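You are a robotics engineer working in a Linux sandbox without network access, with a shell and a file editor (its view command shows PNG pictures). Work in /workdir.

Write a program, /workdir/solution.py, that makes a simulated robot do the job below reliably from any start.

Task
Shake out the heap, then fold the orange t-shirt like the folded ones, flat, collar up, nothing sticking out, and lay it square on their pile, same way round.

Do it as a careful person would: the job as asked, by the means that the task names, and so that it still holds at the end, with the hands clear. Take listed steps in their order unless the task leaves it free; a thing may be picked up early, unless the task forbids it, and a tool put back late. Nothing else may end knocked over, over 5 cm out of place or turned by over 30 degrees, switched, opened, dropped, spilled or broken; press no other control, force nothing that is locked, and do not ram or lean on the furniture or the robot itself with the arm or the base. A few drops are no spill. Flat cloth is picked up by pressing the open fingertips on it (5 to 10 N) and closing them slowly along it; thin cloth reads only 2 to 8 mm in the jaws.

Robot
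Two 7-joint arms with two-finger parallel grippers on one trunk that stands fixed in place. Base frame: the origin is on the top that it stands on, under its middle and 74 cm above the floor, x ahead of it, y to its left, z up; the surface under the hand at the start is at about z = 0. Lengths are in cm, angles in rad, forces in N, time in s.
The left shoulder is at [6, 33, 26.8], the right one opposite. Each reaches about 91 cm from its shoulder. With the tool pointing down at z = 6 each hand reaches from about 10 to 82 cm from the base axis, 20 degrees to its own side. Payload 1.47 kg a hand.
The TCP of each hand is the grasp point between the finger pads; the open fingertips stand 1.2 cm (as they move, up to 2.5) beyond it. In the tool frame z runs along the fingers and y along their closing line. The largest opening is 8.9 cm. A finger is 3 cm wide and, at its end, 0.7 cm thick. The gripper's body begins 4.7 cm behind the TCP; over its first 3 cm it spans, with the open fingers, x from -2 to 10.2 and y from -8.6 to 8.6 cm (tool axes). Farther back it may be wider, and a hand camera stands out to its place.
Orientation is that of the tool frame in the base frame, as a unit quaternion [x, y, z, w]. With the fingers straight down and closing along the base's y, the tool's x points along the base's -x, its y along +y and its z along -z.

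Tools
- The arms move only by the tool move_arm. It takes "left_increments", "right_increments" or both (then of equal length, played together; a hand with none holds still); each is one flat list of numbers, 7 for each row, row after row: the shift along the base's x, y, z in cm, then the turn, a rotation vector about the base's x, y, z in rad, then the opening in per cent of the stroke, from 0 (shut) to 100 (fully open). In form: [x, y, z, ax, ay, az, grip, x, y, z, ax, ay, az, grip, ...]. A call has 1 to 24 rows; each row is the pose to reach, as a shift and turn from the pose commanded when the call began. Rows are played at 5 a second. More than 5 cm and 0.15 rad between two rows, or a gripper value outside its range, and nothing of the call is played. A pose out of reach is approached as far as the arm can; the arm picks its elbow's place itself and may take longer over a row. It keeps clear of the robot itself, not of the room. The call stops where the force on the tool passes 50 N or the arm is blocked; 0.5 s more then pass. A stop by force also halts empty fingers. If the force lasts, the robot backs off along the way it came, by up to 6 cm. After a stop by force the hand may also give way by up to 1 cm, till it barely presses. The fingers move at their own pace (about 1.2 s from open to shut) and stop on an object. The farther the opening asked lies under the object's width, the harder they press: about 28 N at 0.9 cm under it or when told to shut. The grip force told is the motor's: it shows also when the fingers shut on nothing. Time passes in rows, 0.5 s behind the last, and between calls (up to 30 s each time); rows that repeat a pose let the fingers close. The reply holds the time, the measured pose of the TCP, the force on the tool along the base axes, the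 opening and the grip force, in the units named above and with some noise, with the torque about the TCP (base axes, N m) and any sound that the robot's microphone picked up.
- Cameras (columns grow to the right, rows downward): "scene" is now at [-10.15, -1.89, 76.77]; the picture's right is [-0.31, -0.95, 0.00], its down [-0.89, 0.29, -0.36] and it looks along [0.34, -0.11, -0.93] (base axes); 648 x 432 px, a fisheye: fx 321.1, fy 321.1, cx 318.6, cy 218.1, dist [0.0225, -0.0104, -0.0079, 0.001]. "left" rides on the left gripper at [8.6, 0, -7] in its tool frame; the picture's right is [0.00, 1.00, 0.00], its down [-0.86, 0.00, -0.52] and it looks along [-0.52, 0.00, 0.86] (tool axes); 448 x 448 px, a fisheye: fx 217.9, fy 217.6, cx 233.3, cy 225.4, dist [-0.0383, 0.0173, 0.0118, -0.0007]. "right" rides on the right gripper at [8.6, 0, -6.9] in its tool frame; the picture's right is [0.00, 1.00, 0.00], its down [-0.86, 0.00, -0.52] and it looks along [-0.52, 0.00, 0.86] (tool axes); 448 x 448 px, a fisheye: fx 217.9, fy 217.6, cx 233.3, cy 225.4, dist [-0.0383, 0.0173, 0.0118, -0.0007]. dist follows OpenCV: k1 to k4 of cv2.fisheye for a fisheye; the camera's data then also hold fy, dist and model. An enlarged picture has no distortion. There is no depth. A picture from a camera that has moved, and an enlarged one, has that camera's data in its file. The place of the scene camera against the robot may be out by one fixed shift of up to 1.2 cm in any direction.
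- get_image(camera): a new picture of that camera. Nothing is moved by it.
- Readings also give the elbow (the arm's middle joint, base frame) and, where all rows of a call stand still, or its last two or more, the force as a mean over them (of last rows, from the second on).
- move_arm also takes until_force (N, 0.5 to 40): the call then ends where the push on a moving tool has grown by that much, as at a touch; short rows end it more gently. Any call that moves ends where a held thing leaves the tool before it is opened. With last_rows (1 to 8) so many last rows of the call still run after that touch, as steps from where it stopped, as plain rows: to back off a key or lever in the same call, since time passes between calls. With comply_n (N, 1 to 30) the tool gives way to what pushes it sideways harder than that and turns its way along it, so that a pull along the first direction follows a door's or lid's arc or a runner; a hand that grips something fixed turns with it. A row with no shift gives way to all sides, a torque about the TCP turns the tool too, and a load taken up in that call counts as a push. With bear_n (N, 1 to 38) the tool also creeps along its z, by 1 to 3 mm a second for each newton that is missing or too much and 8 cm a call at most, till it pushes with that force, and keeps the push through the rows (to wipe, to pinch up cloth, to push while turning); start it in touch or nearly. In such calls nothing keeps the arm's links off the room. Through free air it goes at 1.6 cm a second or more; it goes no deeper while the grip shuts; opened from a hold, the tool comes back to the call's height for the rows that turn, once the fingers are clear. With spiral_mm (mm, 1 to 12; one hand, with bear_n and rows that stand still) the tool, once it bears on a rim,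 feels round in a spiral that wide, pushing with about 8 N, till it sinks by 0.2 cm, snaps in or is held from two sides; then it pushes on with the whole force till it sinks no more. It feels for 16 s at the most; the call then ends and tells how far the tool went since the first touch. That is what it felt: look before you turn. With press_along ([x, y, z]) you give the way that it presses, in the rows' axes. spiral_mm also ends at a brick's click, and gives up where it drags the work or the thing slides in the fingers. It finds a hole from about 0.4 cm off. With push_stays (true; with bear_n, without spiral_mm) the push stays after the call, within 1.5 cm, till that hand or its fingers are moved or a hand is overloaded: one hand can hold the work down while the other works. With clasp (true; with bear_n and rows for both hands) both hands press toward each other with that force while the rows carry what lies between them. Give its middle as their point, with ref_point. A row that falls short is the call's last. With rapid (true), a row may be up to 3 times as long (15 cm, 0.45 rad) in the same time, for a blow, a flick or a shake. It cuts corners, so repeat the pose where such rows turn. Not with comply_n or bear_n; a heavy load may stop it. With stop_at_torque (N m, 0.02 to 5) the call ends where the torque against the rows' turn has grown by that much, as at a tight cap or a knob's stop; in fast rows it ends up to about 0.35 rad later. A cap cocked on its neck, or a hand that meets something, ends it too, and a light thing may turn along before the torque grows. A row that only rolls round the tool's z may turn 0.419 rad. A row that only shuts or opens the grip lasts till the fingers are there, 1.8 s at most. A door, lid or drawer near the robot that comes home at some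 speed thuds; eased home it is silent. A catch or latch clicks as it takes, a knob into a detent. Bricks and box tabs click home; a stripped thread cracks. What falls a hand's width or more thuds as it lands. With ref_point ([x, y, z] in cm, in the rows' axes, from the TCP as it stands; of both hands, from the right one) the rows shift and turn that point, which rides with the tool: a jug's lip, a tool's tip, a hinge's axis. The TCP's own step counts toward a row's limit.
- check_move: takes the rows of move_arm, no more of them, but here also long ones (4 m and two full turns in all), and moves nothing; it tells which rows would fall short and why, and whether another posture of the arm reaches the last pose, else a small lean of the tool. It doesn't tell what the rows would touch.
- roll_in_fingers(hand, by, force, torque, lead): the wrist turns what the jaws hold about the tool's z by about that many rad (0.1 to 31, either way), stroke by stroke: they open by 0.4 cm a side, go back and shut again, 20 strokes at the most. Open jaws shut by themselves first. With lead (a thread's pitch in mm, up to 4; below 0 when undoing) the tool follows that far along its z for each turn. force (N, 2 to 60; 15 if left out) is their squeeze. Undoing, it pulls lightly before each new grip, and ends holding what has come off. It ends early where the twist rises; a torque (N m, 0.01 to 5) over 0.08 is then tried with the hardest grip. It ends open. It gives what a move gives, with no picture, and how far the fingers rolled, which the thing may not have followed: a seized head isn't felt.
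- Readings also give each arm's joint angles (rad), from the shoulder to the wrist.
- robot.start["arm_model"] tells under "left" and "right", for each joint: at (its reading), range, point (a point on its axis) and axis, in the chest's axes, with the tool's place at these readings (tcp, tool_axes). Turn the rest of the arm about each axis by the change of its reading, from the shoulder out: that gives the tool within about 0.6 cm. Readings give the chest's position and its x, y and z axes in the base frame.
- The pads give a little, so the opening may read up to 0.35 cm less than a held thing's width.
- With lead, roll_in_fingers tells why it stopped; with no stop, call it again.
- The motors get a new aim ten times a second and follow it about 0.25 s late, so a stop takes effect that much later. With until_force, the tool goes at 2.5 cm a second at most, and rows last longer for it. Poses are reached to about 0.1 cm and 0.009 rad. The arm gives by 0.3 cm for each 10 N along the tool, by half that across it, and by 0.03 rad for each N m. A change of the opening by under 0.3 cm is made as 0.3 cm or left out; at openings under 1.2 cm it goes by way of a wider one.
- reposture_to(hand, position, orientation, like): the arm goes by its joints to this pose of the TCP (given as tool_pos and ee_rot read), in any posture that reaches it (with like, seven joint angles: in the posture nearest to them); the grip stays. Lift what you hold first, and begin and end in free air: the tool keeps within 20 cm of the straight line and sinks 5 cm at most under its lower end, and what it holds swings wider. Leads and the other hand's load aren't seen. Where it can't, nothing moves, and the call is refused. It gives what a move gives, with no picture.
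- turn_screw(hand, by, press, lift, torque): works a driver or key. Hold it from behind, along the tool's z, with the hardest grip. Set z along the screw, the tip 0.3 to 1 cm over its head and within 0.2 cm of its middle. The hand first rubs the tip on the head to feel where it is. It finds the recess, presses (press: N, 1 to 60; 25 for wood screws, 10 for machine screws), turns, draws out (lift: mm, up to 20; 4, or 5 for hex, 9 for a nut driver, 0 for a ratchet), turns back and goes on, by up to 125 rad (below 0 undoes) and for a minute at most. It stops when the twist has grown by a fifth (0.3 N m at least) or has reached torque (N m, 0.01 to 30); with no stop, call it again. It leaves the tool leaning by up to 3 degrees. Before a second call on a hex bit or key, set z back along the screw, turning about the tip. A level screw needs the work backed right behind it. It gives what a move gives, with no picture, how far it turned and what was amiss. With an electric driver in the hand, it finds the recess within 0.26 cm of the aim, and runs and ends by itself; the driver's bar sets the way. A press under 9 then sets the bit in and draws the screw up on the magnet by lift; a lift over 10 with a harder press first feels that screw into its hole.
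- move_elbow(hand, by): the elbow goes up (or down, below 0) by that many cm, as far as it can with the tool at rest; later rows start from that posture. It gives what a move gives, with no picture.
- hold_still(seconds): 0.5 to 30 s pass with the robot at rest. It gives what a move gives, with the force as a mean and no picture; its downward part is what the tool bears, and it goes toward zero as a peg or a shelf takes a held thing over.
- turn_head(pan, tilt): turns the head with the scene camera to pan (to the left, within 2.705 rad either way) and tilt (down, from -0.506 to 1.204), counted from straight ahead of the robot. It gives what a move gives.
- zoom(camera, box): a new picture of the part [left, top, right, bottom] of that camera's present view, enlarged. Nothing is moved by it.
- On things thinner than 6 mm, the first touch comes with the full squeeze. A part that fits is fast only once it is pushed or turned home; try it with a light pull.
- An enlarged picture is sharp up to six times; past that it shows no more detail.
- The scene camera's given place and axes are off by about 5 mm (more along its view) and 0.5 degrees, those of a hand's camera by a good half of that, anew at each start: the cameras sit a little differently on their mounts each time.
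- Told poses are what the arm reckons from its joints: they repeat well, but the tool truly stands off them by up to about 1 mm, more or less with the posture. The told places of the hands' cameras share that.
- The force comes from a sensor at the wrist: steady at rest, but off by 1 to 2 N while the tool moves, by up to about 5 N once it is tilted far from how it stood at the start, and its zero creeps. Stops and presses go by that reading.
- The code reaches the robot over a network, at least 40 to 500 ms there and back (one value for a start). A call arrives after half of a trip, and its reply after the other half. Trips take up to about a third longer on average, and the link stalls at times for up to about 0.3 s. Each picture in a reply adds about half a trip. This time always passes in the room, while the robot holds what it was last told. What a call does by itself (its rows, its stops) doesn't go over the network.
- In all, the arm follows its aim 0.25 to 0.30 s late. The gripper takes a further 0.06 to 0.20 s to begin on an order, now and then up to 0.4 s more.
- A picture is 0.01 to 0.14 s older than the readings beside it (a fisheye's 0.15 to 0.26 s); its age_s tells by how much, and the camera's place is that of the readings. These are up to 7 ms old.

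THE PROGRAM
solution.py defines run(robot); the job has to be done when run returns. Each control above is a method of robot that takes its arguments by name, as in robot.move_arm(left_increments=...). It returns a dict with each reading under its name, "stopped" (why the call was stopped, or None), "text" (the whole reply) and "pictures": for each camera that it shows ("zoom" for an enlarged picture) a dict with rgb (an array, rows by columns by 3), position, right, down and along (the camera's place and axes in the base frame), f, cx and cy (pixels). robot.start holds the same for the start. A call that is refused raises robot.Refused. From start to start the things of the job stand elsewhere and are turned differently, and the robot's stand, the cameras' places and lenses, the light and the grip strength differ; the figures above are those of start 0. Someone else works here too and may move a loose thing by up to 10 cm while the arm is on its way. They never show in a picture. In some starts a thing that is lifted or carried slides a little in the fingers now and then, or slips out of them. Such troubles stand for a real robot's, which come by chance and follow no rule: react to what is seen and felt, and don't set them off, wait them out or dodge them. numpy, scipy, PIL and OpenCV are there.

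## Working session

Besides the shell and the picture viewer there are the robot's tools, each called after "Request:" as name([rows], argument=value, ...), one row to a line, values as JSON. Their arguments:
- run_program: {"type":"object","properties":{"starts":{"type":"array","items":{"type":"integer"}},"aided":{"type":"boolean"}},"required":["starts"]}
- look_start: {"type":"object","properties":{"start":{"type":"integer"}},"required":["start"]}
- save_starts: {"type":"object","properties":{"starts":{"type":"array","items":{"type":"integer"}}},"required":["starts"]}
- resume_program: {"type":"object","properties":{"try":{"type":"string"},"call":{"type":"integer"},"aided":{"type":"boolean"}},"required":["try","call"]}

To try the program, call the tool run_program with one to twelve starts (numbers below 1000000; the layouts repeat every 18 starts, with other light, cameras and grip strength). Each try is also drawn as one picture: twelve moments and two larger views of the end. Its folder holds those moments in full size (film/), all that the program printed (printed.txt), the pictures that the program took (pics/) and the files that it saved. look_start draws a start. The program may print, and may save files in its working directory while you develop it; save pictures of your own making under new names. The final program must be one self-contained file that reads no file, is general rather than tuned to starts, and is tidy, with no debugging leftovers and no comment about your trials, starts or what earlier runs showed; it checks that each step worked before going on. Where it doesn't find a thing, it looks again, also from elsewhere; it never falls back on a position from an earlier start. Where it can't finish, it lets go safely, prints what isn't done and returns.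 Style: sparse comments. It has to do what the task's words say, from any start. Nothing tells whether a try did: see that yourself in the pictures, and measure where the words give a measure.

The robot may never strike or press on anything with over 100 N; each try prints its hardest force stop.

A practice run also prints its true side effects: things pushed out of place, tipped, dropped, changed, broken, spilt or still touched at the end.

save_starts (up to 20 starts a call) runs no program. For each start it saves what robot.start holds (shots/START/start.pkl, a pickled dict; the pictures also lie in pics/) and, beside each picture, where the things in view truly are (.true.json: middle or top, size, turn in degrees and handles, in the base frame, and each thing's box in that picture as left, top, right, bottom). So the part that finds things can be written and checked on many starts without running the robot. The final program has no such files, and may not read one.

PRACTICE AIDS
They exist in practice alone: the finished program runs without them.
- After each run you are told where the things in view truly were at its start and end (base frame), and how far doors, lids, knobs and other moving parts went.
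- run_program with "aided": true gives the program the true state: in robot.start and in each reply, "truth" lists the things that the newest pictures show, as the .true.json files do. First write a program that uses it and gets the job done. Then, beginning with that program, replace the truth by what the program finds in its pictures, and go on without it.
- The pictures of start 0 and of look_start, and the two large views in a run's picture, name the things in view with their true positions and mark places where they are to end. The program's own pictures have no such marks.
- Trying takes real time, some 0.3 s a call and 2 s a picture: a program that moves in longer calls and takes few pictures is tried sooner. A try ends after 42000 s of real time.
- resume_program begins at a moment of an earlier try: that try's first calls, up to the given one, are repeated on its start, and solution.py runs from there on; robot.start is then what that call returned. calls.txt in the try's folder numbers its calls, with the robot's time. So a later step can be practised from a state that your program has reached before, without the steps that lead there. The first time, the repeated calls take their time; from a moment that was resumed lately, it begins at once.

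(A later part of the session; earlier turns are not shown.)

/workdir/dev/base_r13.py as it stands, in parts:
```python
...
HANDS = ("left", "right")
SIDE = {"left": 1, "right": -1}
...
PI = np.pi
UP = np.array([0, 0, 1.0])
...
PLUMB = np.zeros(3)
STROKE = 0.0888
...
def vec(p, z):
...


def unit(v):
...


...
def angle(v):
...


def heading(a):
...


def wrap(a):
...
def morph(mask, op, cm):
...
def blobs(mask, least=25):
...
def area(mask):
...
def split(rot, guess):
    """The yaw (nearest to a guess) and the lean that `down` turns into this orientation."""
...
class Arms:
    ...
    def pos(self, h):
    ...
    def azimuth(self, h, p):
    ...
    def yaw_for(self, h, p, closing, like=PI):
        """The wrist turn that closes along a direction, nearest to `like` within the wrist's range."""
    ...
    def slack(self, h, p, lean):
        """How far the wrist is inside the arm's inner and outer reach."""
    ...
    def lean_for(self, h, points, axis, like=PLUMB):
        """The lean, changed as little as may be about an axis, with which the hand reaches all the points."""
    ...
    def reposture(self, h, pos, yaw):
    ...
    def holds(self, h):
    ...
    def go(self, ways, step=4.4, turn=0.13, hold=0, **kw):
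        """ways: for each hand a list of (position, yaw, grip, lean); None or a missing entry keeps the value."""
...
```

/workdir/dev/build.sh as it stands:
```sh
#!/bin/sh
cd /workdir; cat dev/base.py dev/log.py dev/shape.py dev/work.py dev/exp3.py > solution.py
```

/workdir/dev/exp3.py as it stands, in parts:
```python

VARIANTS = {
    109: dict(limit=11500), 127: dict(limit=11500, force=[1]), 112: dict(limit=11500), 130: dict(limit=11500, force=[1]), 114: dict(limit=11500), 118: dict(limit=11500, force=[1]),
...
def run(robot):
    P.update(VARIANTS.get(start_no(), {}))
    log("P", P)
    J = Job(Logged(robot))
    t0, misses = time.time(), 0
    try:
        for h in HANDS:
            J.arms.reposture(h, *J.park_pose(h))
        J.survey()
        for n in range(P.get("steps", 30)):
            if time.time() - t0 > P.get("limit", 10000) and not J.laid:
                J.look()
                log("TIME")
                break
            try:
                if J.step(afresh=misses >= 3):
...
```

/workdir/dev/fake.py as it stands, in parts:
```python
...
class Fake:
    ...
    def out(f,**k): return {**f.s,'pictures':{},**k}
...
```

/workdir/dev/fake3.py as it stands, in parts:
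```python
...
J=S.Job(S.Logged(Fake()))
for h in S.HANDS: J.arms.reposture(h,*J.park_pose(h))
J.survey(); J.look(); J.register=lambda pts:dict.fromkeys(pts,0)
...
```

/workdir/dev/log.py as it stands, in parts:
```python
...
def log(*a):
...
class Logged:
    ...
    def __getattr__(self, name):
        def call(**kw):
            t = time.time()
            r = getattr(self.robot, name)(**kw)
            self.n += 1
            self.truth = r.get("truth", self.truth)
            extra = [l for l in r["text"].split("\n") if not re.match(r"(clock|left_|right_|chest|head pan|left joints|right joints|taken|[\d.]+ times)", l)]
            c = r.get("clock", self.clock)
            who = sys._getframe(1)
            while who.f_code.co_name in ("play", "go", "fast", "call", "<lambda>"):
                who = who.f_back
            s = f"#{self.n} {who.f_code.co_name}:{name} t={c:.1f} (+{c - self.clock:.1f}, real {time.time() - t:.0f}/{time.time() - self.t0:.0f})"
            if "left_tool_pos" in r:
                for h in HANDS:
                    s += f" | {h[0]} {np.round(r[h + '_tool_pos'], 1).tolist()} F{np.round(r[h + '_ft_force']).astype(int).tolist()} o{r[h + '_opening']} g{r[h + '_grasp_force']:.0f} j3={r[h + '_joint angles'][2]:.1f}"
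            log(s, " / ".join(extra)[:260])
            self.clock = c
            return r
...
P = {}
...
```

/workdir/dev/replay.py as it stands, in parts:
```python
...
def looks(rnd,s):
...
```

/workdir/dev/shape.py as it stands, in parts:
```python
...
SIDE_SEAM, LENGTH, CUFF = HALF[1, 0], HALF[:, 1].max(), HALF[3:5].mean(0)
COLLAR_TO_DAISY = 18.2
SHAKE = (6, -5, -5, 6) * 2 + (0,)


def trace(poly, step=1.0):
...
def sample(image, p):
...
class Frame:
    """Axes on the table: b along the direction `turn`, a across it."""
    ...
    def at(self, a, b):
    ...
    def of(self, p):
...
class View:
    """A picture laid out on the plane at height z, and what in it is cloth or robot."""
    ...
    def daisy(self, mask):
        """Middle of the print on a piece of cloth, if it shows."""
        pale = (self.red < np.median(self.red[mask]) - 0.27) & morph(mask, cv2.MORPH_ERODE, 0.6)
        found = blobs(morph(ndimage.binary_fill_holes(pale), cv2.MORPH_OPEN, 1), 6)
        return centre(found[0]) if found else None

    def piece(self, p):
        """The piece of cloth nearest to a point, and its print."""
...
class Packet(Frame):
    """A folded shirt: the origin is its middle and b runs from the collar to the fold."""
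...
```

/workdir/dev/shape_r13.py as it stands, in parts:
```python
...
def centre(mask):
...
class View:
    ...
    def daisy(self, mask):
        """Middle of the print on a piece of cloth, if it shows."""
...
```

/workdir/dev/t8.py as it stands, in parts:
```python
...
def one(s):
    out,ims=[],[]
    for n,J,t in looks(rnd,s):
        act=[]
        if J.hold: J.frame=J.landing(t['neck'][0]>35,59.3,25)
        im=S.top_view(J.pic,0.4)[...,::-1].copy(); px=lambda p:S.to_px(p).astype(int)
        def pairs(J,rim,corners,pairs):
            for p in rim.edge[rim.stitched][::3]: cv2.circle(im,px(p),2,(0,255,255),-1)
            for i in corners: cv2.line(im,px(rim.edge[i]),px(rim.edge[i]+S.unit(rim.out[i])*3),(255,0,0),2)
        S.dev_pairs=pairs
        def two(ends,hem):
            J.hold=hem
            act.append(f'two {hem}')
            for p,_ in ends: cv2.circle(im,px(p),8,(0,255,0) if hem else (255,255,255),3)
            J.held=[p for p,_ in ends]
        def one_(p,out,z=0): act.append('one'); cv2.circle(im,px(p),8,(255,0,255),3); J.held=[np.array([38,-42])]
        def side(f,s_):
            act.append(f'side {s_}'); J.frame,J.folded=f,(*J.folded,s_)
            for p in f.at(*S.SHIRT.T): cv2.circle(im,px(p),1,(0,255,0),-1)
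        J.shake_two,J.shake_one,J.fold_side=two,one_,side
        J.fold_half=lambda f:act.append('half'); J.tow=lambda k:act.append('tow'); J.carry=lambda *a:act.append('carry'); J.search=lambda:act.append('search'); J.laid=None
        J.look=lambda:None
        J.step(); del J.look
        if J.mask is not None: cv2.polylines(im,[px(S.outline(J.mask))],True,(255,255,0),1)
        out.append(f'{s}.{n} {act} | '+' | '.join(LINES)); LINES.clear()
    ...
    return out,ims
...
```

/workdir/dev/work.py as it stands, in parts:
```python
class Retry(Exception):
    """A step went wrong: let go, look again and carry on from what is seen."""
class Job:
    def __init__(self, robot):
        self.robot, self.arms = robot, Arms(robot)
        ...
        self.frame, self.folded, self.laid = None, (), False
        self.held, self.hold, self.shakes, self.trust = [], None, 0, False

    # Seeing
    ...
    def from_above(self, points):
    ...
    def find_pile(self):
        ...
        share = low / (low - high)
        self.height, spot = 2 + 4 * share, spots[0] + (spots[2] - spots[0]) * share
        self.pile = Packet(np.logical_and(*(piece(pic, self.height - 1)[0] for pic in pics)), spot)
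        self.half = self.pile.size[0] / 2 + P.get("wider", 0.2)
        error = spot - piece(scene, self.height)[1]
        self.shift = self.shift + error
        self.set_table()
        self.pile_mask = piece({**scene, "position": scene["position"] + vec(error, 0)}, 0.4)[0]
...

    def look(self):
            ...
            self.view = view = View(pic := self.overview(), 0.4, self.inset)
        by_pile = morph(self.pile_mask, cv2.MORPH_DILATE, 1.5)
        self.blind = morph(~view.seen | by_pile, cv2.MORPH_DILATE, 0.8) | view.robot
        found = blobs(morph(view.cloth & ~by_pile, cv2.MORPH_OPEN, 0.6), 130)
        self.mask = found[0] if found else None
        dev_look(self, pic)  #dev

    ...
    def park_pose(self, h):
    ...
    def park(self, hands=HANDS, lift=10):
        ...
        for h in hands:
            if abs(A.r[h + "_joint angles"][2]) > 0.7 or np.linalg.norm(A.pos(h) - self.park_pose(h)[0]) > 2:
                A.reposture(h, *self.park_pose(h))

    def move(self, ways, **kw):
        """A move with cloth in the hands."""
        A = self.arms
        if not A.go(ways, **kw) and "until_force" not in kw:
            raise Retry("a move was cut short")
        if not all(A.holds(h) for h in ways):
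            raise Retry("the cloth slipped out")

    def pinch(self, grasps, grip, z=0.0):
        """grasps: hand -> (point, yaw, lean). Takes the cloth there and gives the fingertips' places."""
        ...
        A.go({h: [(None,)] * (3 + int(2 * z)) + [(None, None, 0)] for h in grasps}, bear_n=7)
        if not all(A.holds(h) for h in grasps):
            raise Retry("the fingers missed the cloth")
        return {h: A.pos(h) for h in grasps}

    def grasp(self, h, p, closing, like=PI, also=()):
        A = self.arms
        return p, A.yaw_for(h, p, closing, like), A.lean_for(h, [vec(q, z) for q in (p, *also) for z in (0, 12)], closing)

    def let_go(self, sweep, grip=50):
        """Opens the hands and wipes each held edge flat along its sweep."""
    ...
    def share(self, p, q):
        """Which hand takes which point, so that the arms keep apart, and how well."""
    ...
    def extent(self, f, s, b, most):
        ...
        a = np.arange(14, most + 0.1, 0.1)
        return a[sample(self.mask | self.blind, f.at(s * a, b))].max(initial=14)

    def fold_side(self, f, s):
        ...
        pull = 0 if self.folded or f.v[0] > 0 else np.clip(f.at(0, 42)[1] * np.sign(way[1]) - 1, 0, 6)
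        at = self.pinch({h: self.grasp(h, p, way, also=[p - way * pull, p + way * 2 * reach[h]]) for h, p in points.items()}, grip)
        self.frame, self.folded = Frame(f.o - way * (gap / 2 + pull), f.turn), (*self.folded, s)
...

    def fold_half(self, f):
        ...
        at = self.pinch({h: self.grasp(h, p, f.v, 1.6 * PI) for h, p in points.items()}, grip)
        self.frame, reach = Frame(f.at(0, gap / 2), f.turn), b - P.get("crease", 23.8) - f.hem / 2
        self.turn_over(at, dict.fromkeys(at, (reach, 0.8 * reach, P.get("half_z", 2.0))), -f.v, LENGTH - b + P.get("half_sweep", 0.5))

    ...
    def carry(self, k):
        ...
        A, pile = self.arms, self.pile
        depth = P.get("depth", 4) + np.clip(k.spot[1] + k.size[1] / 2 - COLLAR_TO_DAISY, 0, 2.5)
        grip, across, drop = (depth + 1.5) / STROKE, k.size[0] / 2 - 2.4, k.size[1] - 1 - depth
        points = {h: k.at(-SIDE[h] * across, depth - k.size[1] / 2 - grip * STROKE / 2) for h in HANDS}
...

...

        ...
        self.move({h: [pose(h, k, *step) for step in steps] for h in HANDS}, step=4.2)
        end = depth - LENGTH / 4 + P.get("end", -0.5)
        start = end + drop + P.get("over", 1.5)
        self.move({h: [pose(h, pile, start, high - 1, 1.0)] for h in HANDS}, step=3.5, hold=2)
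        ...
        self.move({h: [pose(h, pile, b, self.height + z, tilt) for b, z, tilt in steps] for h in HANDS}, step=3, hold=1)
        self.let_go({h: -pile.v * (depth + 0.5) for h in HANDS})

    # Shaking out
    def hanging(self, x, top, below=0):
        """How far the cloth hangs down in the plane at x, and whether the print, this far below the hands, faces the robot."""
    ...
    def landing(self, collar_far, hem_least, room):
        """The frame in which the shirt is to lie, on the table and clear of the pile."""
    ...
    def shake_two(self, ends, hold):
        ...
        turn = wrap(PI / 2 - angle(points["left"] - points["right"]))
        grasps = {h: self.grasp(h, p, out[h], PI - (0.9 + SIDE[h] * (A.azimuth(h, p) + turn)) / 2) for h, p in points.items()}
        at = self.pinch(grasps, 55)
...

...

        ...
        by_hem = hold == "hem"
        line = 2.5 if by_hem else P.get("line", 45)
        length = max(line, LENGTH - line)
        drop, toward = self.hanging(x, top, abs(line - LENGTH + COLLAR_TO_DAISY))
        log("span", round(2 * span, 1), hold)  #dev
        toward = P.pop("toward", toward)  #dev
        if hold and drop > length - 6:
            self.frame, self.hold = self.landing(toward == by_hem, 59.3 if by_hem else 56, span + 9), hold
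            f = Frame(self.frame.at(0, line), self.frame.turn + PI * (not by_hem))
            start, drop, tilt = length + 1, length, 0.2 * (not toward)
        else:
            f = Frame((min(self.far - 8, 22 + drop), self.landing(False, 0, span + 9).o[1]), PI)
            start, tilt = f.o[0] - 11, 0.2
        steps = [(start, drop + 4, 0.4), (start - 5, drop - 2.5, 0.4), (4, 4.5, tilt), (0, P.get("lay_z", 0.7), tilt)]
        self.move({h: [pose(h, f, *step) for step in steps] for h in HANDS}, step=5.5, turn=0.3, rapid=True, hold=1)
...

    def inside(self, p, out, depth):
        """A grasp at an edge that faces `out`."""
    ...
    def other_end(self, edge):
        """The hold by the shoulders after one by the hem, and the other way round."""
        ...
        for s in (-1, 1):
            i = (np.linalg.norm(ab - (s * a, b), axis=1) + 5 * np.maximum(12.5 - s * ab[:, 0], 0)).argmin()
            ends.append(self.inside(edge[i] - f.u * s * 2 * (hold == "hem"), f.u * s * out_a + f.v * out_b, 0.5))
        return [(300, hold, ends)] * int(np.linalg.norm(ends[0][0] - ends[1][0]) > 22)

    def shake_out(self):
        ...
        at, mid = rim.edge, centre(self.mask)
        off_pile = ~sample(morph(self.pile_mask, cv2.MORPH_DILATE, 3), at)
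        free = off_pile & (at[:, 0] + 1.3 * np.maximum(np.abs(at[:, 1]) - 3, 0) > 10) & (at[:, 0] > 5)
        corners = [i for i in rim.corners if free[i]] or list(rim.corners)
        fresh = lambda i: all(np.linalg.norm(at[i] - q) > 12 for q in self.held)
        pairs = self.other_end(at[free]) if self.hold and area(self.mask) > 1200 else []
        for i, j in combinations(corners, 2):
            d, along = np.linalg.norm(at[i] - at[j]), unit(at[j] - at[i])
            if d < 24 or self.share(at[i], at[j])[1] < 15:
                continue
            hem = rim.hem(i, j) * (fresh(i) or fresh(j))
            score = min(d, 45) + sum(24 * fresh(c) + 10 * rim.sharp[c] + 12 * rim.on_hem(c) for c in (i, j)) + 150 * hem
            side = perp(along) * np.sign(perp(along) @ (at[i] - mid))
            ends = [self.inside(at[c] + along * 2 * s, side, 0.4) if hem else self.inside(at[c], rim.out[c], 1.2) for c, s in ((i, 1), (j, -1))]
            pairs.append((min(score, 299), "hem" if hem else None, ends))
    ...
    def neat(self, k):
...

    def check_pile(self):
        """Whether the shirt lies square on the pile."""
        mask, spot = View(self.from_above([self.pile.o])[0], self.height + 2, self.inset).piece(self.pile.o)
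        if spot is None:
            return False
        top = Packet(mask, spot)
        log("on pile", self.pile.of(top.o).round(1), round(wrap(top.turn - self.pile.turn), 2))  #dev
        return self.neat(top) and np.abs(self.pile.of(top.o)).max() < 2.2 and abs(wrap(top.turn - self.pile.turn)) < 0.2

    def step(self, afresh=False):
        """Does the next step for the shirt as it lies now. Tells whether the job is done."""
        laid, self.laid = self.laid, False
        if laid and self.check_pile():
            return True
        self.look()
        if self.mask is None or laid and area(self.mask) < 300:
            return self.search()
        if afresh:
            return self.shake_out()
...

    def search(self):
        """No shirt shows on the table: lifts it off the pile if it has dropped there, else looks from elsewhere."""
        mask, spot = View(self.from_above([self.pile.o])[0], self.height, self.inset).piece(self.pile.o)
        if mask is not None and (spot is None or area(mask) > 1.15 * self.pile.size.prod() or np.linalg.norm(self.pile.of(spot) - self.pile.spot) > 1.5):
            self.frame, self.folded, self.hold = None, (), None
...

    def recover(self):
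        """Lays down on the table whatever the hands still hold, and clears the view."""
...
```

```bash
cd /workdir && python - <<'EOF'
import re
p='dev/work.py'; s=open(p).read()
def rep(a,b,n=1):
    global s
    assert s.count(a)==n,(a,s.count(a))
    s=s.replace(a,b)

rep('''        self.held, self.hold, self.shakes, self.trust = [], None, 0, False
''','''        self.held, self.hold, self.shakes, self.swaps, self.trust = [], None, 0, 0, False
        self.rest = {}
''')
# pile re-measure
rep('''        self.height, spot = 2 + 4 * share, spots[0] + (spots[2] - spots[0]) * share
        self.pile = Packet(np.logical_and(*(piece(pic, self.height - 1)[0] for pic in pics)), spot)
        self.half = self.pile.size[0] / 2 + P.get("wider", 0.2)
''','''        height, spot = 2 + 4 * share, spots[0] + (spots[2] - spots[0]) * share
        pile = Packet(np.logical_and(*(piece(pic, height - 1)[0] for pic in pics)), spot)
        if self.pile and np.abs(np.r_[pile.size - self.pile.size, height - self.height]).max() > 1.5:
            return False
        self.pile, self.height, self.half = pile, height, pile.size[0] / 2 + P.get("wider", 0.2)
''')
# park
rep('''            if abs(A.r[h + "_joint angles"][2]) > 0.7 or np.linalg.norm(A.pos(h) - self.park_pose(h)[0]) > 2:
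                A.reposture(h, *self.park_pose(h))
''','''            if np.abs(self.rest[h] - A.r[h + "_joint angles"]).max() > 0.6 or np.linalg.norm(A.pos(h) - self.park_pose(h)[0]) > 2:
                self.reset_arm(h)

    def reset_arm(self, h):
        self.arms.reposture(h, *self.park_pose(h))
        self.rest[h] = np.array(self.arms.r[h + "_joint angles"])
''')
# move
rep('''        """A move with cloth in the hands."""
        A = self.arms
        if not A.go(ways, **kw) and "until_force" not in kw:
            raise Retry("a move was cut short")
''','''        """A move with cloth in the hands. A way point out of reach is left out."""
        A = self.arms
        while not A.go(ways, **kw) and "until_force" not in kw:
            k = np.argmin(sum(np.linalg.norm([point[0] - A.pos(h) for point in way], axis=1) for h, way in ways.items()))
            ways = {h: way[k + 1:] for h, way in ways.items()}
            if A.r["stopped"] or not all(ways.values()):
                raise Retry("a move was cut short")
''')
# pinch
rep('''        if not all(A.holds(h) for h in grasps):
            raise Retry("the fingers missed the cloth")
''','''        if not all(A.holds(h) for h in grasps):
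            raise Retry("the fingers missed the cloth")
        if any(A.r[h + "_opening"] > 2.2 for h in grasps):
            A.go({h: [(None, None, grip)] for h in grasps})
            raise Retry("the fingers caught more than the shirt")
''')
rep('''    def grasp(self, h, p, closing, like=PI, also=()):
        A = self.arms
        return p, A.yaw_for(h, p, closing, like), A.lean_for(h, [vec(q, z) for q in (p, *also) for z in (0, 12)], closing)
''','''    def grasp(self, h, p, closing, like=PI, also=(), twist=0.0):
        """Point, yaw and lean of a pinch. The jaws twist off the closing direction where that spares lean."""
        A, points, tries = self.arms, [vec(q, z) for q in (p, *also) for z in (0, 12)], []
        for t in twist * np.linspace(-1, 1, 5):
            line = heading(angle(closing) + t)
            lean = A.lean_for(h, points, line)
            cost = np.linalg.norm(lean) + 0.35 * abs(t) - 0.2 * min(0, *(A.slack(h, q, lean) for q in points))
            tries.append((cost, (p, A.yaw_for(h, p, line, like), lean)))
        return min(tries, key=lambda option: option[0])[1]
''')
rep('''also=[p - way * pull, p + way * 2 * reach[h]])''','''also=[p - way * pull, p + way * 2 * reach[h]], twist=0.6)''')
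rep('''PI - (0.9 + SIDE[h] * (A.azimuth(h, p) + turn)) / 2)''','''PI - (0.9 + SIDE[h] * (A.azimuth(h, p) + turn)) / 2, twist=0.4)''')
# extent
rep('''        return a[sample(self.mask | self.blind, f.at(s * a, b))].max(initial=14)''',
'''        return a[sample((self.mask | self.blind) & ~self.by_pile, f.at(s * a, b))].max(initial=14)''')
rep('''        by_pile = morph(self.pile_mask, cv2.MORPH_DILATE, 1.5)
        self.blind = morph(~view.seen | by_pile, cv2.MORPH_DILATE, 0.8) | view.robot
        found = blobs(morph(view.cloth & ~by_pile, cv2.MORPH_OPEN, 0.6), 130)
''','''        pile, self.by_pile = (morph(self.pile_mask, cv2.MORPH_DILATE, cm) for cm in (1.5, 3.2))
        self.blind = morph(~view.seen | pile, cv2.MORPH_DILATE, 0.8) | view.robot
        found = blobs(morph(view.cloth & ~pile, cv2.MORPH_OPEN, 0.6), 130)
''')
rep('''P.get("crease", 23.8)''','''P.get("crease", 24.1)''')
# carry
rep('''        depth = P.get("depth", 4) + np.clip(k.spot[1] + k.size[1] / 2 - COLLAR_TO_DAISY, 0, 2.5)
''','''        depth = P.get("depth", 5.3) + np.clip(k.spot[1] + k.size[1] / 2 - COLLAR_TO_DAISY - 0.6, 0, 1.2)
''')
rep('''        end = depth - LENGTH / 4 + P.get("end", -0.5)
''','''        end = depth - k.size[1] / 2 + P.get("end", -1.1)
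''')
rep('''        self.let_go({h: -pile.v * (depth + 0.5) for h in HANDS})
''','''        A.go({h: [(A.pos(h) + vec(pile.v * b, z), None, g) for b, z, g in P.get("release", RELEASE)] for h in HANDS}, step=P.get("release_step", 1.2))
        self.park()
''')
# shake_two
rep('''        line = 2.5 if by_hem else P.get("line", 45)
        length = max(line, LENGTH - line)
''','''        line, length = (4, 47.8) if by_hem else (43, 45)
''')
rep('''        drop, toward = self.hanging(x, top, abs(line - LENGTH + COLLAR_TO_DAISY))
''','''        drop, toward = self.hanging(x, top, 29.6 if by_hem else 12.9)
''')
rep('''        if hold and drop > length - 6:
''','''        if hold and drop > length - 6 and span < SIDE_SEAM + 0.5:
''')
rep('''            start, drop, tilt = length + 1, length, 0.2 * (not toward)
        else:
            f = Frame((min(self.far - 8, 22 + drop), self.landing(False, 0, span + 9).o[1]), PI)
            start, tilt = f.o[0] - 11, 0.2
''','''            start, drop, tilt = length + 1 if toward else min(length + 1, f.o[0] - 8), length, 0.2 * (not toward)
        else:
            near = np.clip(56 - drop, 11, 22)
            f = Frame((min(self.far - 8, near + 11 + drop), self.landing(False, 0, span + 9).o[1]), PI)
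            start, tilt = f.o[0] - near, 0.2
''')
# other_end / shake_out
rep('''np.maximum(12.5 - s * ab[:, 0], 0)''','''np.maximum((15.3 if hold == "hem" else 13.3) - s * ab[:, 0], 0)''')
rep('''ends[1][0]) > 22)''','''ends[1][0]) > 25)''')
rep('''        off_pile = ~sample(morph(self.pile_mask, cv2.MORPH_DILATE, 3), at)
        free = off_pile & (at[:, 0] + 1.3 * np.maximum(np.abs(at[:, 1]) - 3, 0) > 10) & (at[:, 0] > 5)
''','''        off_arms = np.all([np.linalg.norm(at - chain.point[0, :2], axis=1) > 16 for chain in self.arms.chain.values()], 0)
        free = off_arms & ~sample(self.by_pile, at) & (at[:, 0] + 1.3 * np.maximum(np.abs(at[:, 1]) - 3, 0) > 10) & (at[:, 0] > 5)
''')
rep('''        pairs = self.other_end(at[free]) if self.hold and area(self.mask) > 1200 else []
''','''        pairs = self.other_end(at[free]) if self.hold and self.swaps < 3 and area(self.mask) > 1200 else []
        self.swaps = (self.swaps + 1) * len(pairs)
''')
rep('''            if d < 24 or self.share(at[i], at[j])[1] < 15:
                continue
            hem = rim.hem(i, j) * (fresh(i) or fresh(j))
''','''            hem = rim.hem(i, j) * (fresh(i) or fresh(j))
            if d < (26 if hem else 28) or self.share(at[i], at[j])[1] < 15:
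                continue
''')
rep('''self.inside(at[c] + along * 2 * s, side, 0.4)''','''self.inside(at[c] + along * s * min(d / 2 - 13, 2), side, 0.4)''')
# check / step / search / recover
a=s.index('    def check_pile(self):'); b=s.index('    def step(self')
s=s[:a]+'''    def check_pile(self):
        """Whether the shirt lies square on the pile, with nothing sticking out."""
        mask, spot = View(self.from_above([self.pile.o])[0], self.height + 2, self.inset).piece(self.pile.o)
        if spot is None:
            return False
        top = Packet(mask, spot)
        offset, turn = self.pile.of(top.o), wrap(top.turn - self.pile.turn)
        beyond = np.abs(offset) + np.abs(top.size - self.pile.size) / 2
        log("on pile", offset.round(1), round(turn, 2), "beyond", beyond.round(1))  #dev
        self.neat(top)  #dev
        return beyond.max() < 2.3 and abs(turn) < 0.12 and top.bulge < 1.7 and abs(top.spot[0]) < 2 and 1.5 < top.spot[1] < 6.5

'''+s[b:]
rep('''        if self.mask is None or laid and area(self.mask) < 300:
            return self.search()
''','''        if self.mask is None or laid and area(self.mask) < 300:
            return self.search(laid)
''')
rep('''    def search(self):
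        """No shirt shows on the table: lifts it off the pile if it has dropped there, else looks from elsewhere."""
''','''    def search(self, laid):
        """No shirt shows on the table: lifts it off the pile if it lies there, else looks from elsewhere."""
''')
rep('''if mask is not None and (spot is None or area(mask)''','''if mask is not None and (laid or spot is None or area(mask)''')
a=s.index('    def recover(self):')
s=s[:a]+'''    def withdraw(self, hands):
        """Opens the hands, moves them up and away from each other and parks them."""
        A = self.arms
        apart = A.pos("left") - A.pos("right")
        away = unit(vec(apart, 0)) * np.clip(30 - np.linalg.norm(apart), 0, 16) / len(hands)
        up = {h: A.pos(h) + UP * 10 * (A.pos(h)[2] < 25) for h in hands}
        A.go({h: [(None, None, 50), (up[h] + SIDE[h] * away / 3,), (up[h] + SIDE[h] * away,)] for h in hands})
        self.park(hands, 0)

    def recover(self):
        """Lays down on the table whatever the hands still hold, and clears the view."""
        A = self.arms
        high = [h for h in HANDS if A.holds(h) and A.pos(h)[2] > 4.5]
        if len(high) < 2:
            self.withdraw([h for h in HANDS if h not in high])
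        if high:
            mid = np.mean([A.pos(h) for h in high], 0)
            over = np.array([np.clip(mid[0], 30, self.far - 18), np.clip(mid[1], -25, self.pile.o[1] - 38), max(mid[2], 28)]) - mid
            A.go({h: [(A.pos(h) + over * UP,), (A.pos(h) + over,)] for h in high})
            A.go({h: [(vec(A.pos(h) + [8, 0, 0], 4), None, None, PLUMB)] for h in high})
            self.withdraw(high)
'''
open(p,'w').write(s)

p='dev/shape.py'; s=open(p).read()
rep('''SHAKE = (6, -5, -5, 6) * 2 + (0,)
''','''SHAKE = (6, -5, -5, 6) * 2 + (0,)
RELEASE = (-2.4, 0, 55), (-2.4, 1.2, 55), (-7, 1.2, 55), (-7, 3.5, 55)
''')
rep('''        pale = (self.red < np.median(self.red[mask]) - 0.27) & morph(mask, cv2.MORPH_ERODE, 0.6)
''','''        within = morph(ndimage.binary_fill_holes(morph(mask, cv2.MORPH_CLOSE, 1)), cv2.MORPH_ERODE, 0.6)
        pale = (self.red < np.median(self.red[mask]) - 0.27) & within
''')
open(p,'w').write(s)

p='dev/exp3.py'; s=open(p).read()
rep('''J.arms.reposture(h, *J.park_pose(h))''','''J.reset_arm(h)''')
open(p,'w').write(s)
p='dev/log.py'; s=open(p).read()
rep('''log(s, " / ".join(extra)[:260])''','''log(s, " / ".join(extra)[:260], "STOP" if r.get("stopped") else "")''')
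open(p,'w').write(s)
for p in ('dev/fake2.py','dev/fake3.py'):
    s=open(p).read().replace('J.arms.reposture(h,*J.park_pose(h))','J.reset_arm(h)'); open(p,'w').write(s)
s=open('dev/t8.py').read().replace("J.search=lambda:","J.search=lambda laid:"); open('dev/t8.py','w').write(s)
EOF
sh dev/build.sh; cd dev; cat fake.py; for a in "6 67" "4 56.5" "1 61.7"; do python fake2.py $a 2>&1 | tail -3; k=${a%% *}; grep -E 'RETRY|short|ERR|==|Error|slack' /tmp/dry_start$k/log.txt | grep -B1 -v '^==' | cut -c1-220 | head -30; done
```

```text
"""Dry run: a stand-in robot that checks row limits and reach, with still pictures."""
import sys, pickle, json, os, importlib.util, numpy as np
from scipy.spatial.transform import Rotation as Rot
K=int(sys.argv[1]); k=K%18; os.makedirs(f'/tmp/dry_start{K}',exist_ok=True)
s=pickle.load(open(f'/workdir/shots/{k}/start.pkl','rb')); s['truth']=json.load(open(f'/workdir/shots/{k}/pics/000_scene.true.json'))['things']
os.chdir(f'/tmp/dry_start{K}')
spec=importlib.util.spec_from_file_location('sol','/workdir/solution.py'); S=importlib.util.module_from_spec(spec); spec.loader.exec_module(S)
t=s['truth'][0]; c=np.array(t['own_corners'])[:,:2]; FAR=float(sys.argv[2]) if len(sys.argv)>2 else max(c[:2,0].max()+2,58)
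SH=S.paint(S.Frame(c[:2].mean(0),S.angle(S.perp(c[0]-c[1]))).at(*S.SHIRT.T)) if t['lies_open']>.9 else np.linalg.norm(S.GRID-t['centre'][:2],axis=-1)<10
class Fake:
    class Refused(Exception): pass
    def __init__(f):
        f.start=s; f.s={a:b for a,b in s.items() if a!='pictures'}; f.s['text']=''
        f.ch={h:S.Chain(s['arm_model'][h],np.array(s['chest position'])) for h in S.HANDS}
    def out(f,**k): return {**f.s,'pictures':{},**k}
    def turn_head(f,**k): return f.out()
    def hold_still(f,**k): return f.out()
    def render(f,pos,right,down,along,fl,n):
        v,u=np.mgrid[:n[0],:n[1]]; u=(u-n[1]/2)/fl; v=(v-n[0]/2)/fl; r=np.hypot(u,v)+1e-9; fish=fl<400; q=np.sin(r)/r if fish else 1+0*r; d=(np.cos(r) if fish else 1+0*r)[...,None]*along+(u*q)[...,None]*right+(v*q)[...,None]*down
        hit=lambda z:(pos+d*((z-pos[2])/np.minimum(d[...,2],-1e-3))[...,None])[...,:2]
        img=np.zeros((*n,3),np.uint8); img[:]=(120,70,40); p=hit(0)
        img[(p[...,0]<FAR)&(np.abs(p[...,1]-2)<63)]=(170,140,100)
        img[S.sample(SH,p)]=(170,85,55)
        t=s['truth'][1]; F=S.Frame(t['centre'][:2],np.radians(t['yaw']-90))
        for z in (1,2,3.1): img[(np.abs(F.of(hit(z)))<[10.75,12.2]).all(-1)]=(170,85,55)
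        img[np.linalg.norm(F.of(hit(4.1))-[0,6],axis=-1)<2.6]=(220,215,200)
        return dict(model='fisheye' if fish else None,dist=[0]*4,rgb=img,position=list(pos),right=list(right),down=list(down),along=list(along),f=fl,cx=n[1]/2,cy=n[0]/2)
    def scene(f,fl,n): return f.render(np.array([-9,0,77.4]),np.array([0,-1.,0]),np.array([-.89,0,-.4555]),np.array([.4555,0,-.89]),fl,n)
    def get_image(f,camera):
        if camera=='scene': return f.out(pictures={camera:f.scene(321,(432,648))})
        R=Rot.from_quat(f.s[camera+'_ee_rot'])
        return f.out(pictures={camera:f.render(f.s[camera+'_tool_pos']+R.apply([8.6,0,-7]),R.apply([0,1,0]),R.apply([-.857,0,-.516]),R.apply([-.516,0,.857]),218,(448,448))})
    def zoom(f,camera,box): return f.out(pictures={'zoom':f.scene(430,(648,648))})
    def put(f,h,p,r,q):
        q,e=f.ch[h].solve(np.array(p),r,q)
        f.s[h+'_tool_pos']=list(p); f.s[h+'_ee_rot']=list(r.as_quat()); f.s[h+'_joint angles']=list(q); return e
    def reposture_to(f,hand,position,orientation,like):
        f.put(hand,position,Rot.from_quat(orientation),like); return f.out()
    def move_arm(f,rapid=False,**k):
        t=''
        for h in S.HANDS:
            if h+'_increments' not in k: continue
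            rows=np.array(k[h+'_increments']).reshape(-1,7); assert len(rows)<=24; rows=rows[:2] if 'until_force' in k else rows
            p0,r0=np.array(f.s[h+'_tool_pos']),Rot.from_quat(f.s[h+'_ee_rot']); pp,pr=np.zeros(3),Rot.identity()
            for i,w in enumerate(rows):
                r=Rot.from_rotvec(w[3:6]); m=3 if rapid else 1
                assert np.linalg.norm(w[:3]-pp)<=5*m and (r*pr.inv()).magnitude()<=0.15*m and 0<=w[6]<=100,(h,i,w)
                pp,pr=w[:3],r
                e=f.put(h,p0+w[:3],r*r0,f.s[h+'_joint angles'])
                if e>0.5: t=f'REACH {h} row {i} err {e:.1f} q {np.round(f.s[h+"_joint angles"],1)}'
            f.s[h+'_opening']=max(0.3,round(w[6]*0.0888,2))
        f.s['clock']+=0.2*len(rows)+0.6
        return f.out(text=t)
S.run(Fake())
```

```bash
cd /workdir/dev; for k in 6 4 1; do echo "#### $k"; grep -E 'REACH|==|RETRY' /tmp/dry_start$k/log.txt | grep -B1 -E 'REACH|RETRY' | sed -E 's/ t=[^|]*\|/ |/; s/F\[[^]]*\] o[-0-9.]* g[0-9]* //g' | cut -c1-230 | head -24; tail -1 /tmp/dry_start$k/log.txt | cut -c1-100; done; cat fake3.py; grep -A2 '== side \[14' /tmp/dry_start6/log.txt | cut -c1-200 | head -20
```

```text
#### 6
== hem True [59. 10.]
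#19 let_go:move_arm | l [17.3, 15.2, 6.2] j3=0.0 | r [10.0, -17.8, 6.1] j3=0.0 REACH left row 5 err 0.9 q [ 1.  -0.6  0.   3.1 -0.   0.7 -0.8] 
== hem True [12. 14.]
#28 let_go:move_arm | l [17.3, 14.9, 6.2] j3=0.0 | r [9.9, -18.0, 6.1] j3=0.0 REACH left row 4 err 1.3 q [ 1.  -0.5  0.   3.1 -0.   0.5 -0.8] 
== hem True [65. 12.]
#37 let_go:move_arm | l [17.3, 14.9, 6.2] j3=0.0 | r [9.9, -18.0, 6.1] j3=0.0 REACH left row 4 err 1.3 q [ 1.  -0.5  0.   3.1 -0.   0.5 -0.8] 
--
== shoulders True far=False [[15.6, -20.8], [15.6, 6.6]]
#55 let_go:move_arm | l [15.0, 10.7, 6.2] j3=0.0 | r [15.0, -22.3, 6.1] j3=0.0 REACH right row 5 err 1.7 q [ 1.1 -0.7  0.   3.1 -0.2  1.  -0.9] 
--
== shoulders False far=True [[62.3, 1.3], [56.4, -25.3]]
#92 park:move_arm | l [29.0, 46.0, 30.5] j3=0.0 | r [29.0, -46.0, 30.5] j3=0.0 REACH left row 1 err 0.7 q [ 0.4  1.1  0.   0.5  0.   1.7 -0.9] 
== shoulders False far=False [[15.6, -20.8], [15.6, 6.6]]
#101 park:move_arm | l [29.0, 46.0, 30.5] j3=0.0 | r [29.0, -46.0, 30.5] j3=0.0 REACH left row 8 err 55.0 q [-0.7  2.   0.  -0.   1.4  3.1  0.9] 
--
== half
#156 let_go:move_arm | l [16.0, 5.7, 7.5] j3=0.0 | r [12.5, -9.9, 7.5] j3=0.0 REACH right row 5 err 1.8 q [ 1.3 -0.5  0.   3.   0.   0.7  3. ] 
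#157 park:move_arm | l [29.0, 46.0, 30.5] j3=0.0 | r [29.0, -46.0, 30.5] j3=0.0 REACH right row 1 err 1.8 q [ 1.3 -0.8  0.   2.9  0.   1.1  3. ] 
--
== carry
#242 move:move_arm | l [55.6, 37.7, 26.2] j3=0.0 | r [56.6, 20.8, 26.1] j3=0.0 REACH left row 9 err 3.1 q [-0.2 -0.3  0.   2.5 -1.7 -0.1  3. ] 
#243 move:move_arm | l [37.9, 36.7, 8.3] j3=0.0 | r [38.8, 19.8, 8.7] j3=0.0 REACH left row 11 err 36.3 q [-0.2  0.   0.   2.5 -3.  -0.4  3. ] 
#244 carry:move_arm | l [30.9, 36.4, 11.8] j3=0.0 | r [31.8, 19.5, 12.2] j3=0.0 REACH left row 10 err 35.3 q [-0.2 -0.3  0.   2.7 -3.  -0.5  3. ] 
#245 park:move_arm | l [29.0, 46.0, 30.5] j3=0.0 | r [29.0, -46.0, 30.5] j3=0.0 REACH left row 6 err 4.6 q [-0.5 -0.2  0.   2.  -3.  -1.3  2.6] 
#257 park:move_arm t=508.8 (+0.8, real 0/10) | l [29.0, 46.0, 30.5] F[0, 0, 0] o4.44 g0 j3=0.0 | r [
#### 4
== shoulders True far=False [[12.8, -16.6], [13.0, 10.6]]
#55 let_go:move_arm | l [9.0, 13.6, 6.2] j3=0.0 | r [9.0, -19.2, 6.1] j3=0.0 REACH right row 5 err 1.6 q [ 1.4 -0.8  0.   3.1 -0.   1.  -0.6] 
#254 park:move_arm t=505.4 (+0.8, real 0/8) | l [29.0, 46.0, 30.5] F[0, 0, 0] o4.44 g0 j3=0.0 | r [2
#### 1
== hem True [53.7 10. ]
#19 let_go:move_arm | l [10.9, 15.1, 6.2] j3=0.0 | r [10.9, -18.3, 6.1] j3=0.0 REACH right row 3 err 0.8 q [ 1.3 -0.5  0.   3.1 -0.1  0.8 -0.1] 
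== hem True [12. 14.]
#28 let_go:move_arm | l [10.9, 14.8, 6.2] j3=0.0 | r [10.9, -18.5, 6.1] j3=0.0 REACH right row 4 err 0.7 q [ 1.3 -0.6  0.   3.1 -0.1  0.9 -0.2] 
== hem True [59.7 12. ]
#37 let_go:move_arm | l [10.9, 14.8, 6.2] j3=0.0 | r [10.9, -18.5, 6.1] j3=0.0 REACH right row 4 err 0.7 q [ 1.3 -0.6  0.   3.1 -0.1  0.9 -0.2] 
--
== shoulders True far=False [[14.2, -16.6], [14.4, 10.6]]
#55 let_go:move_arm | l [13.7, 13.7, 6.2] j3=0.0 | r [13.7, -19.3, 6.2] j3=0.0 REACH right row 5 err 2.0 q [ 1.2 -0.8  0.   3.1 -0.1  0.9 -0.8] 
#254 park:move_arm t=505.4 (+0.8, real 0/8) | l [29.0, 46.0, 30.5] F[0, 0, 0] o4.44 g0 j3=0.0 | r [2
"""Dry run of single ops with the stand-in robot: reach and row limits."""
import sys,re
src=open('/workdir/dev/fake.py').read().replace('S.run(Fake())','')
exec(src)
S.dev_look=lambda *a:None
J=S.Job(S.Logged(Fake()))
for h in S.HANDS: J.reset_arm(h)
J.survey(); J.look(); J.register=lambda pts:dict.fromkeys(pts,0)
def attempt(name,fn):
    S.log('==',name)
    try: fn()
    except S.Retry as e: S.log('RETRY',e); J.recover()
far=J.far=float(sys.argv[2])

F=J.robot.robot; put=F.put
def p2(h,p,r,q):
    e=put(h,p,r,q); Q[h].append((*np.round(p,1),*np.round(F.s[h+'_joint angles'],2),round(e,1))); return e
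F.put=p2; Q={h:[] for h in S.HANDS}
f=S.Frame((30,-6),0); k=S.Packet(S.paint(f.at(np.array([-10.5,10.5,10.5,-10.5]),np.array([0,0,24,24]))),f.at(0,17))
k.lay((42,-6),J.pile.turn); attempt('carry',lambda:J.carry(k))
np.set_printoptions(suppress=True,linewidth=200)
q=np.array(Q['left']); i=np.abs(q[:,8]).argmin(); print(K,J.pile.o.round(1),round(J.pile.turn,2),'min q6',q[i],'max err',q[:,-1].max(),np.array(Q['right'])[:,-1].max())
if len(sys.argv)>3: print(q[20:])
== side [14. -2.] -0.22 1 99
#128 pinch:move_arm t=255.4 (+2.4, real 0/6) | l [40.1, -33.1, 14.3] F[0, 0, 0] o4.88 g0 j3=0.0 | r [17.1, -20.9, 14.3] F[0, 0, 0] o4.88 g0 j3=0.0  
#129 pinch:move_arm t=256.8 (+1.4, real 0/6) | l [40.1, -33.1, 3.0] F[0, 0, 0] o4.88 g0 j3=0.0 | r [17.1, -20.9, 3.0] F[0, 0, 0] o4.88 g0 j3=0.0  
--
== side [14. -2.] -0.22 -1 99
#134 pinch:move_arm t=267.2 (+2.0, real 0/7) | l [21.8, 14.4, 14.5] F[0, 0, 0] o4.88 g0 j3=0.0 | r [51.7, 14.7, 14.5] F[0, 0, 0] o4.88 g0 j3=0.0  
#135 pinch:move_arm t=268.6 (+1.4, real 0/7) | l [21.8, 14.4, 2.7] F[0, 0, 0] o4.88 g0 j3=0.0 | r [51.7, 14.7, 2.7] F[0, 0, 0] o4.88 g0 j3=0.0  
--
== side [14. -2.] -0.22 1 18.3
#140 pinch:move_arm t=279.0 (+2.2, real 0/7) | l [42.3, -26.5, 14.5] F[0, 0, 0] o4.88 g0 j3=0.0 | r [17.1, -20.9, 14.3] F[0, 0, 0] o4.88 g0 j3=0.0  
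#141 pinch:move_arm t=280.4 (+1.4, real 0/7) | l [42.3, -26.5, 2.8] F[0, 0, 0] o4.88 g0 j3=0.0 | r [17.1, -20.9, 3.0] F[0, 0, 0] o4.88 g0 j3=0.0  
--
== side [14. -2.] -0.22 -1 18.3
#146 pinch:move_arm t=289.4 (+1.8, real 0/7) | l [21.8, 14.4, 14.5] F[0, 0, 0] o4.88 g0 j3=0.0 | r [50.2, 8.1, 14.5] F[0, 0, 0] o4.88 g0 j3=0.0  
#147 pinch:move_arm t=290.8 (+1.4, real 0/7) | l [21.8, 14.4, 2.7] F[0, 0, 0] o4.88 g0 j3=0.0 | r [50.2, 8.1, 2.7] F[0, 0, 0] o4.88 g0 j3=0.0  
```

```bash
cd /workdir/dev; cat > t10.py <<'EOF'
"""t10.py ROUND starts: daisy found by the present and the former rule at each look"""
from replay import *
import multiprocessing as mp
rnd=int(sys.argv[1])
def one(s):
    out=[]
    for n,J,t in looks(rnd,s):
        if J.mask is None: continue
        v,m=J.view,J.mask
        new=v.daisy(m)
        pale=(v.red<np.median(v.red[m])-0.27)&S.morph(m,cv2.MORPH_ERODE,0.6)
        f=S.blobs(S.morph(S.ndimage.binary_fill_holes(pale),cv2.MORPH_OPEN,1),6); old=S.centre(f[0]) if f else None
        if (new is None)!=(old is None) or new is not None and np.linalg.norm(new-old)>0.3: out.append((s,n,round(S.area(m)),new,old))
    return out
for r in mp.Pool(6).map(one,[int(v) for v in sys.argv[2].split(',')]):
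    for o in r: print(o)
EOF
timeout 550 python t10.py 13 105,107,108,109,112,113,114,115,118,120,127,130
```

```text
(113, 8, 720, array([ 46.00489796, -13.75265306]), None)
(113, 9, 721, array([ 45.99676113, -13.68461538]), None)
(113, 16, 500, array([48.17607843, -4.94      ]), None)
```

```bash
cd /workdir && ls runs/013_start105 | grep -v look | head -20 && python - <<'EOF'
p='dev/shape.py'; s=open(p).read()
s=s.replace("RELEASE = (-2.4, 0, 55), (-2.4, 1.2, 55), (-7, 1.2, 55), (-7, 3.5, 55)","RELEASE = (0, 0, 18), (-0.8, 0.3, 36), (-1.6, 0.8, 55), (-7, 1.2, 55), (-7, 3.5, 55)")
open(p,'w').write(s)
p='dev/work.py'; s=open(p).read()
a='''grip, across, drop = (depth + 1.5) / STROKE, '''
assert a in s
s=s.replace(a,'''grip, across, drop = min((depth + 1.5) / STROKE, 98), ''')
s=s.replace('P.get("release_step", 1.2)','P.get("release_step", 1.6)')
open(p,'w').write(s)
p='dev/exp3.py'; s=open(p).read()
a=s.index('VARIANTS = {'); b=s.index('def run')
s=s[:a]+'''V2 = (0, 0, 18), (-0.8, 0.2, 36), (-1.6, 0.4, 55), (-2.6, 0.6, 75), (-3.4, 0.8, 90), (-3.4, 3.5, 90)
V3 = (0, 0, 18), (-0.8, 0.2, 36), (-1.6, 0.4, 55), (-7, 0.5, 55), (-7, 3.5, 55)
V4 = (0, 0, 50), (0, 3.5, 50)
VARIANTS = {
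    200: dict(), 201: dict(), 203: dict(depth=6.2),
    205: dict(release=V2), 206: dict(release=V2), 207: dict(release=V2, depth=6.2),
    209: dict(release=V3), 210: dict(release=V3), 211: dict(release=V3, depth=6.2),
    212: dict(release=V4), 213: dict(release=V4), 214: dict(depth=5.8),
}
for v in VARIANTS.values():
    v["limit"] = 5200


'''+s[b:]
open(p,'w').write(s)
EOF
sh dev/build.sh; cd dev; python fake2.py 1 61.7; grep -A12 '== carry' /tmp/dry_start1/log.txt | cut -c1-170 | head -24; python fake.py 200 && tail -5 /tmp/dry_start200/log.txt | cut -c1-200
```

```text
calls.txt
film
film.png
log.txt
pics
printed.txt
solution.py
== carry
#237 pinch:move_arm t=467.2 (+1.6, real 0/8) | l [34.8, 4.8, 14.5] F[0, 0, 0] o6.8 g0 j3=0.0 | r [29.7, -11.6, 14.4] F[0, 0, 0] o6.8 g0 j3=0.0  
#238 pinch:move_arm t=468.8 (+1.6, real 0/8) | l [34.8, 4.8, 2.3] F[0, 0, 0] o6.8 g0 j3=0.0 | r [29.7, -11.6, 2.6] F[0, 0, 0] o6.8 g0 j3=0.0  
#239 pinch:move_arm t=470.2 (+1.4, real 0/8) | l [34.8, 4.8, 2.3] F[0, 0, 0] o0.3 g0 j3=0.0 | r [29.7, -11.6, 2.6] F[0, 0, 0] o0.3 g0 j3=0.0  
#240 move:move_arm t=472.8 (+2.6, real 0/8) | l [49.7, 0.2, 28.8] F[0, 0, 0] o0.3 g0 j3=0.0 | r [44.7, -16.2, 28.7] F[0, 0, 0] o0.3 g0 j3=0.0  
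#241 move:move_arm t=476.6 (+3.8, real 0/8) | l [52.6, 47.2, 26.1] F[0, 0, 0] o0.3 g0 j3=0.0 | r [51.8, 30.1, 26.1] F[0, 0, 0] o0.3 g0 j3=0.0  
#242 move:move_arm t=479.6 (+3.0, real 0/8) | l [34.9, 48.1, 8.3] F[0, 0, 0] o0.3 g0 j3=0.0 | r [34.0, 31.0, 8.6] F[0, 0, 0] o0.3 g0 j3=0.0  
#243 carry:move_arm t=482.0 (+2.4, real 0/8) | l [27.9, 48.5, 11.8] F[0, 0, 0] o4.88 g0 j3=0.0 | r [27.0, 31.4, 12.1] F[0, 0, 0] o4.88 g0 j3=0.0  
#244 park:move_arm t=484.2 (+2.2, real 0/8) | l [29.0, 46.0, 30.5] F[0, 0, 0] o4.44 g0 j3=0.0 | r [29.0, -46.0, 30.5] F[0, 0, 0] o4.44 g0 j3=0.0  
== carry deep
#245 pinch:move_arm t=485.8 (+1.6, real 0/8) | l [35.3, 4.6, 14.5] F[0, 0, 0] o8.0 g0 j3=0.0 | r [30.3, -11.7, 14.4] F[0, 0, 0] o8.0 g0 j3=0.0  
#246 pinch:move_arm t=487.4 (+1.6, real 0/8) | l [35.3, 4.6, 1.9] F[0, 0, 0] o8.0 g0 j3=0.0 | r [30.3, -11.7, 2.3] F[0, 0, 0] o8.0 g0 j3=0.0  
#247 pinch:move_arm t=488.8 (+1.4, real 0/8) | l [35.3, 4.6, 1.9] F[0, 0, 0] o0.3 g0 j3=0.0 | r [30.3, -11.7, 2.3] F[0, 0, 0] o0.3 g0 j3=0.0  
#248 move:move_arm t=491.4 (+2.6, real 0/8) | l [50.2, 0.0, 27.6] F[0, 0, 0] o0.3 g0 j3=0.0 | r [45.2, -16.4, 27.5] F[0, 0, 0] o0.3 g0 j3=0.0  
#249 move:move_arm t=495.2 (+3.8, real 0/8) | l [52.6, 47.2, 24.9] F[0, 0, 0] o0.3 g0 j3=0.0 | r [51.8, 30.1, 24.9] F[0, 0, 0] o0.3 g0 j3=0.0  
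#250 move:move_arm t=498.0 (+2.8, real 0/8) | l [36.1, 48.1, 8.3] F[0, 0, 0] o0.3 g0 j3=0.0 | r [35.2, 31.0, 8.6] F[0, 0, 0] o0.3 g0 j3=0.0  
#251 carry:move_arm t=500.4 (+2.4, real 0/8) | l [29.1, 48.4, 11.8] F[0, 0, 0] o4.88 g0 j3=0.0 | r [28.2, 31.3, 12.1] F[0, 0, 0] o4.88 g0 j3=0.0  
#252 park:move_arm t=502.6 (+2.2, real 0/8) | l [29.0, 46.0, 30.5] F[0, 0, 0] o4.44 g0 j3=0.0 | r [29.0, -46.0, 30.5] F[0, 0, 0] o4.44 g0 j3=0.0  
== recover
#253 withdraw:move_arm t=503.8 (+1.2, real 0/8) | l [29.0, 46.0, 30.5] F[0, 0, 0] o4.44 g0 j3=0.0 | r [29.0, -46.0, 30.5] F[0, 0, 0] o4.44 g0 j3=0.0  
#254 park:move_arm t=504.6 (+0.8, real 0/8) | l [29.0, 46.0, 30.5] F[0, 0, 0] o4.44 g0 j3=0.0 | r [29.0, -46.0, 30.5] F[0, 0, 0] o4.44 g0 j3=0.0  
#277 pinch:move_arm t=356.2 (+1.4, real 0/47) | l [31.3, 22.1, 2.7] F[0, 0, 0] o0.3 g0 j3=0.0 | r [59.6, 13.9, 2.9] F[0, 0, 0] o0.3 g0 j3=0.0  
#278 move:move_arm t=359.6 (+3.4, real 0/47) | l [30.4, 1.0, 4.0] F[0, 0, 0] o0.3 g0 j3=0.0 | r [59.3, 6.5, 4.2] F[0, 0, 0] o0.3 g0 j3=0.0  
#279 let_go:move_arm t=361.4 (+1.8, real 0/47) | l [30.2, -3.5, 7.0] F[0, 0, 0] o4.44 g0 j3=0.0 | r [59.1, 2.0, 7.2] F[0, 0, 0] o4.44 g0 j3=0.0  
#280 park:move_arm t=363.4 (+2.0, real 0/47) | l [29.0, 46.0, 30.5] F[0, 0, 0] o4.44 g0 j3=0.0 | r [29.0, -46.0, 30.5] F[0, 0, 0] o4.44 g0 j3=0.0  
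left [{'name': 'orange t-shirt', 'centre': [37.4, -2.9, 0.2], 'corners': [[62.5, -22.2, 0.2], [64.1, 14.2, 0.2], [25.9, 25.1, 0.3], [23.5, -29.7, 0.3]], 'top_z': 0.7, 'own_corners': [[64.1, 14.2, 0.2]
```

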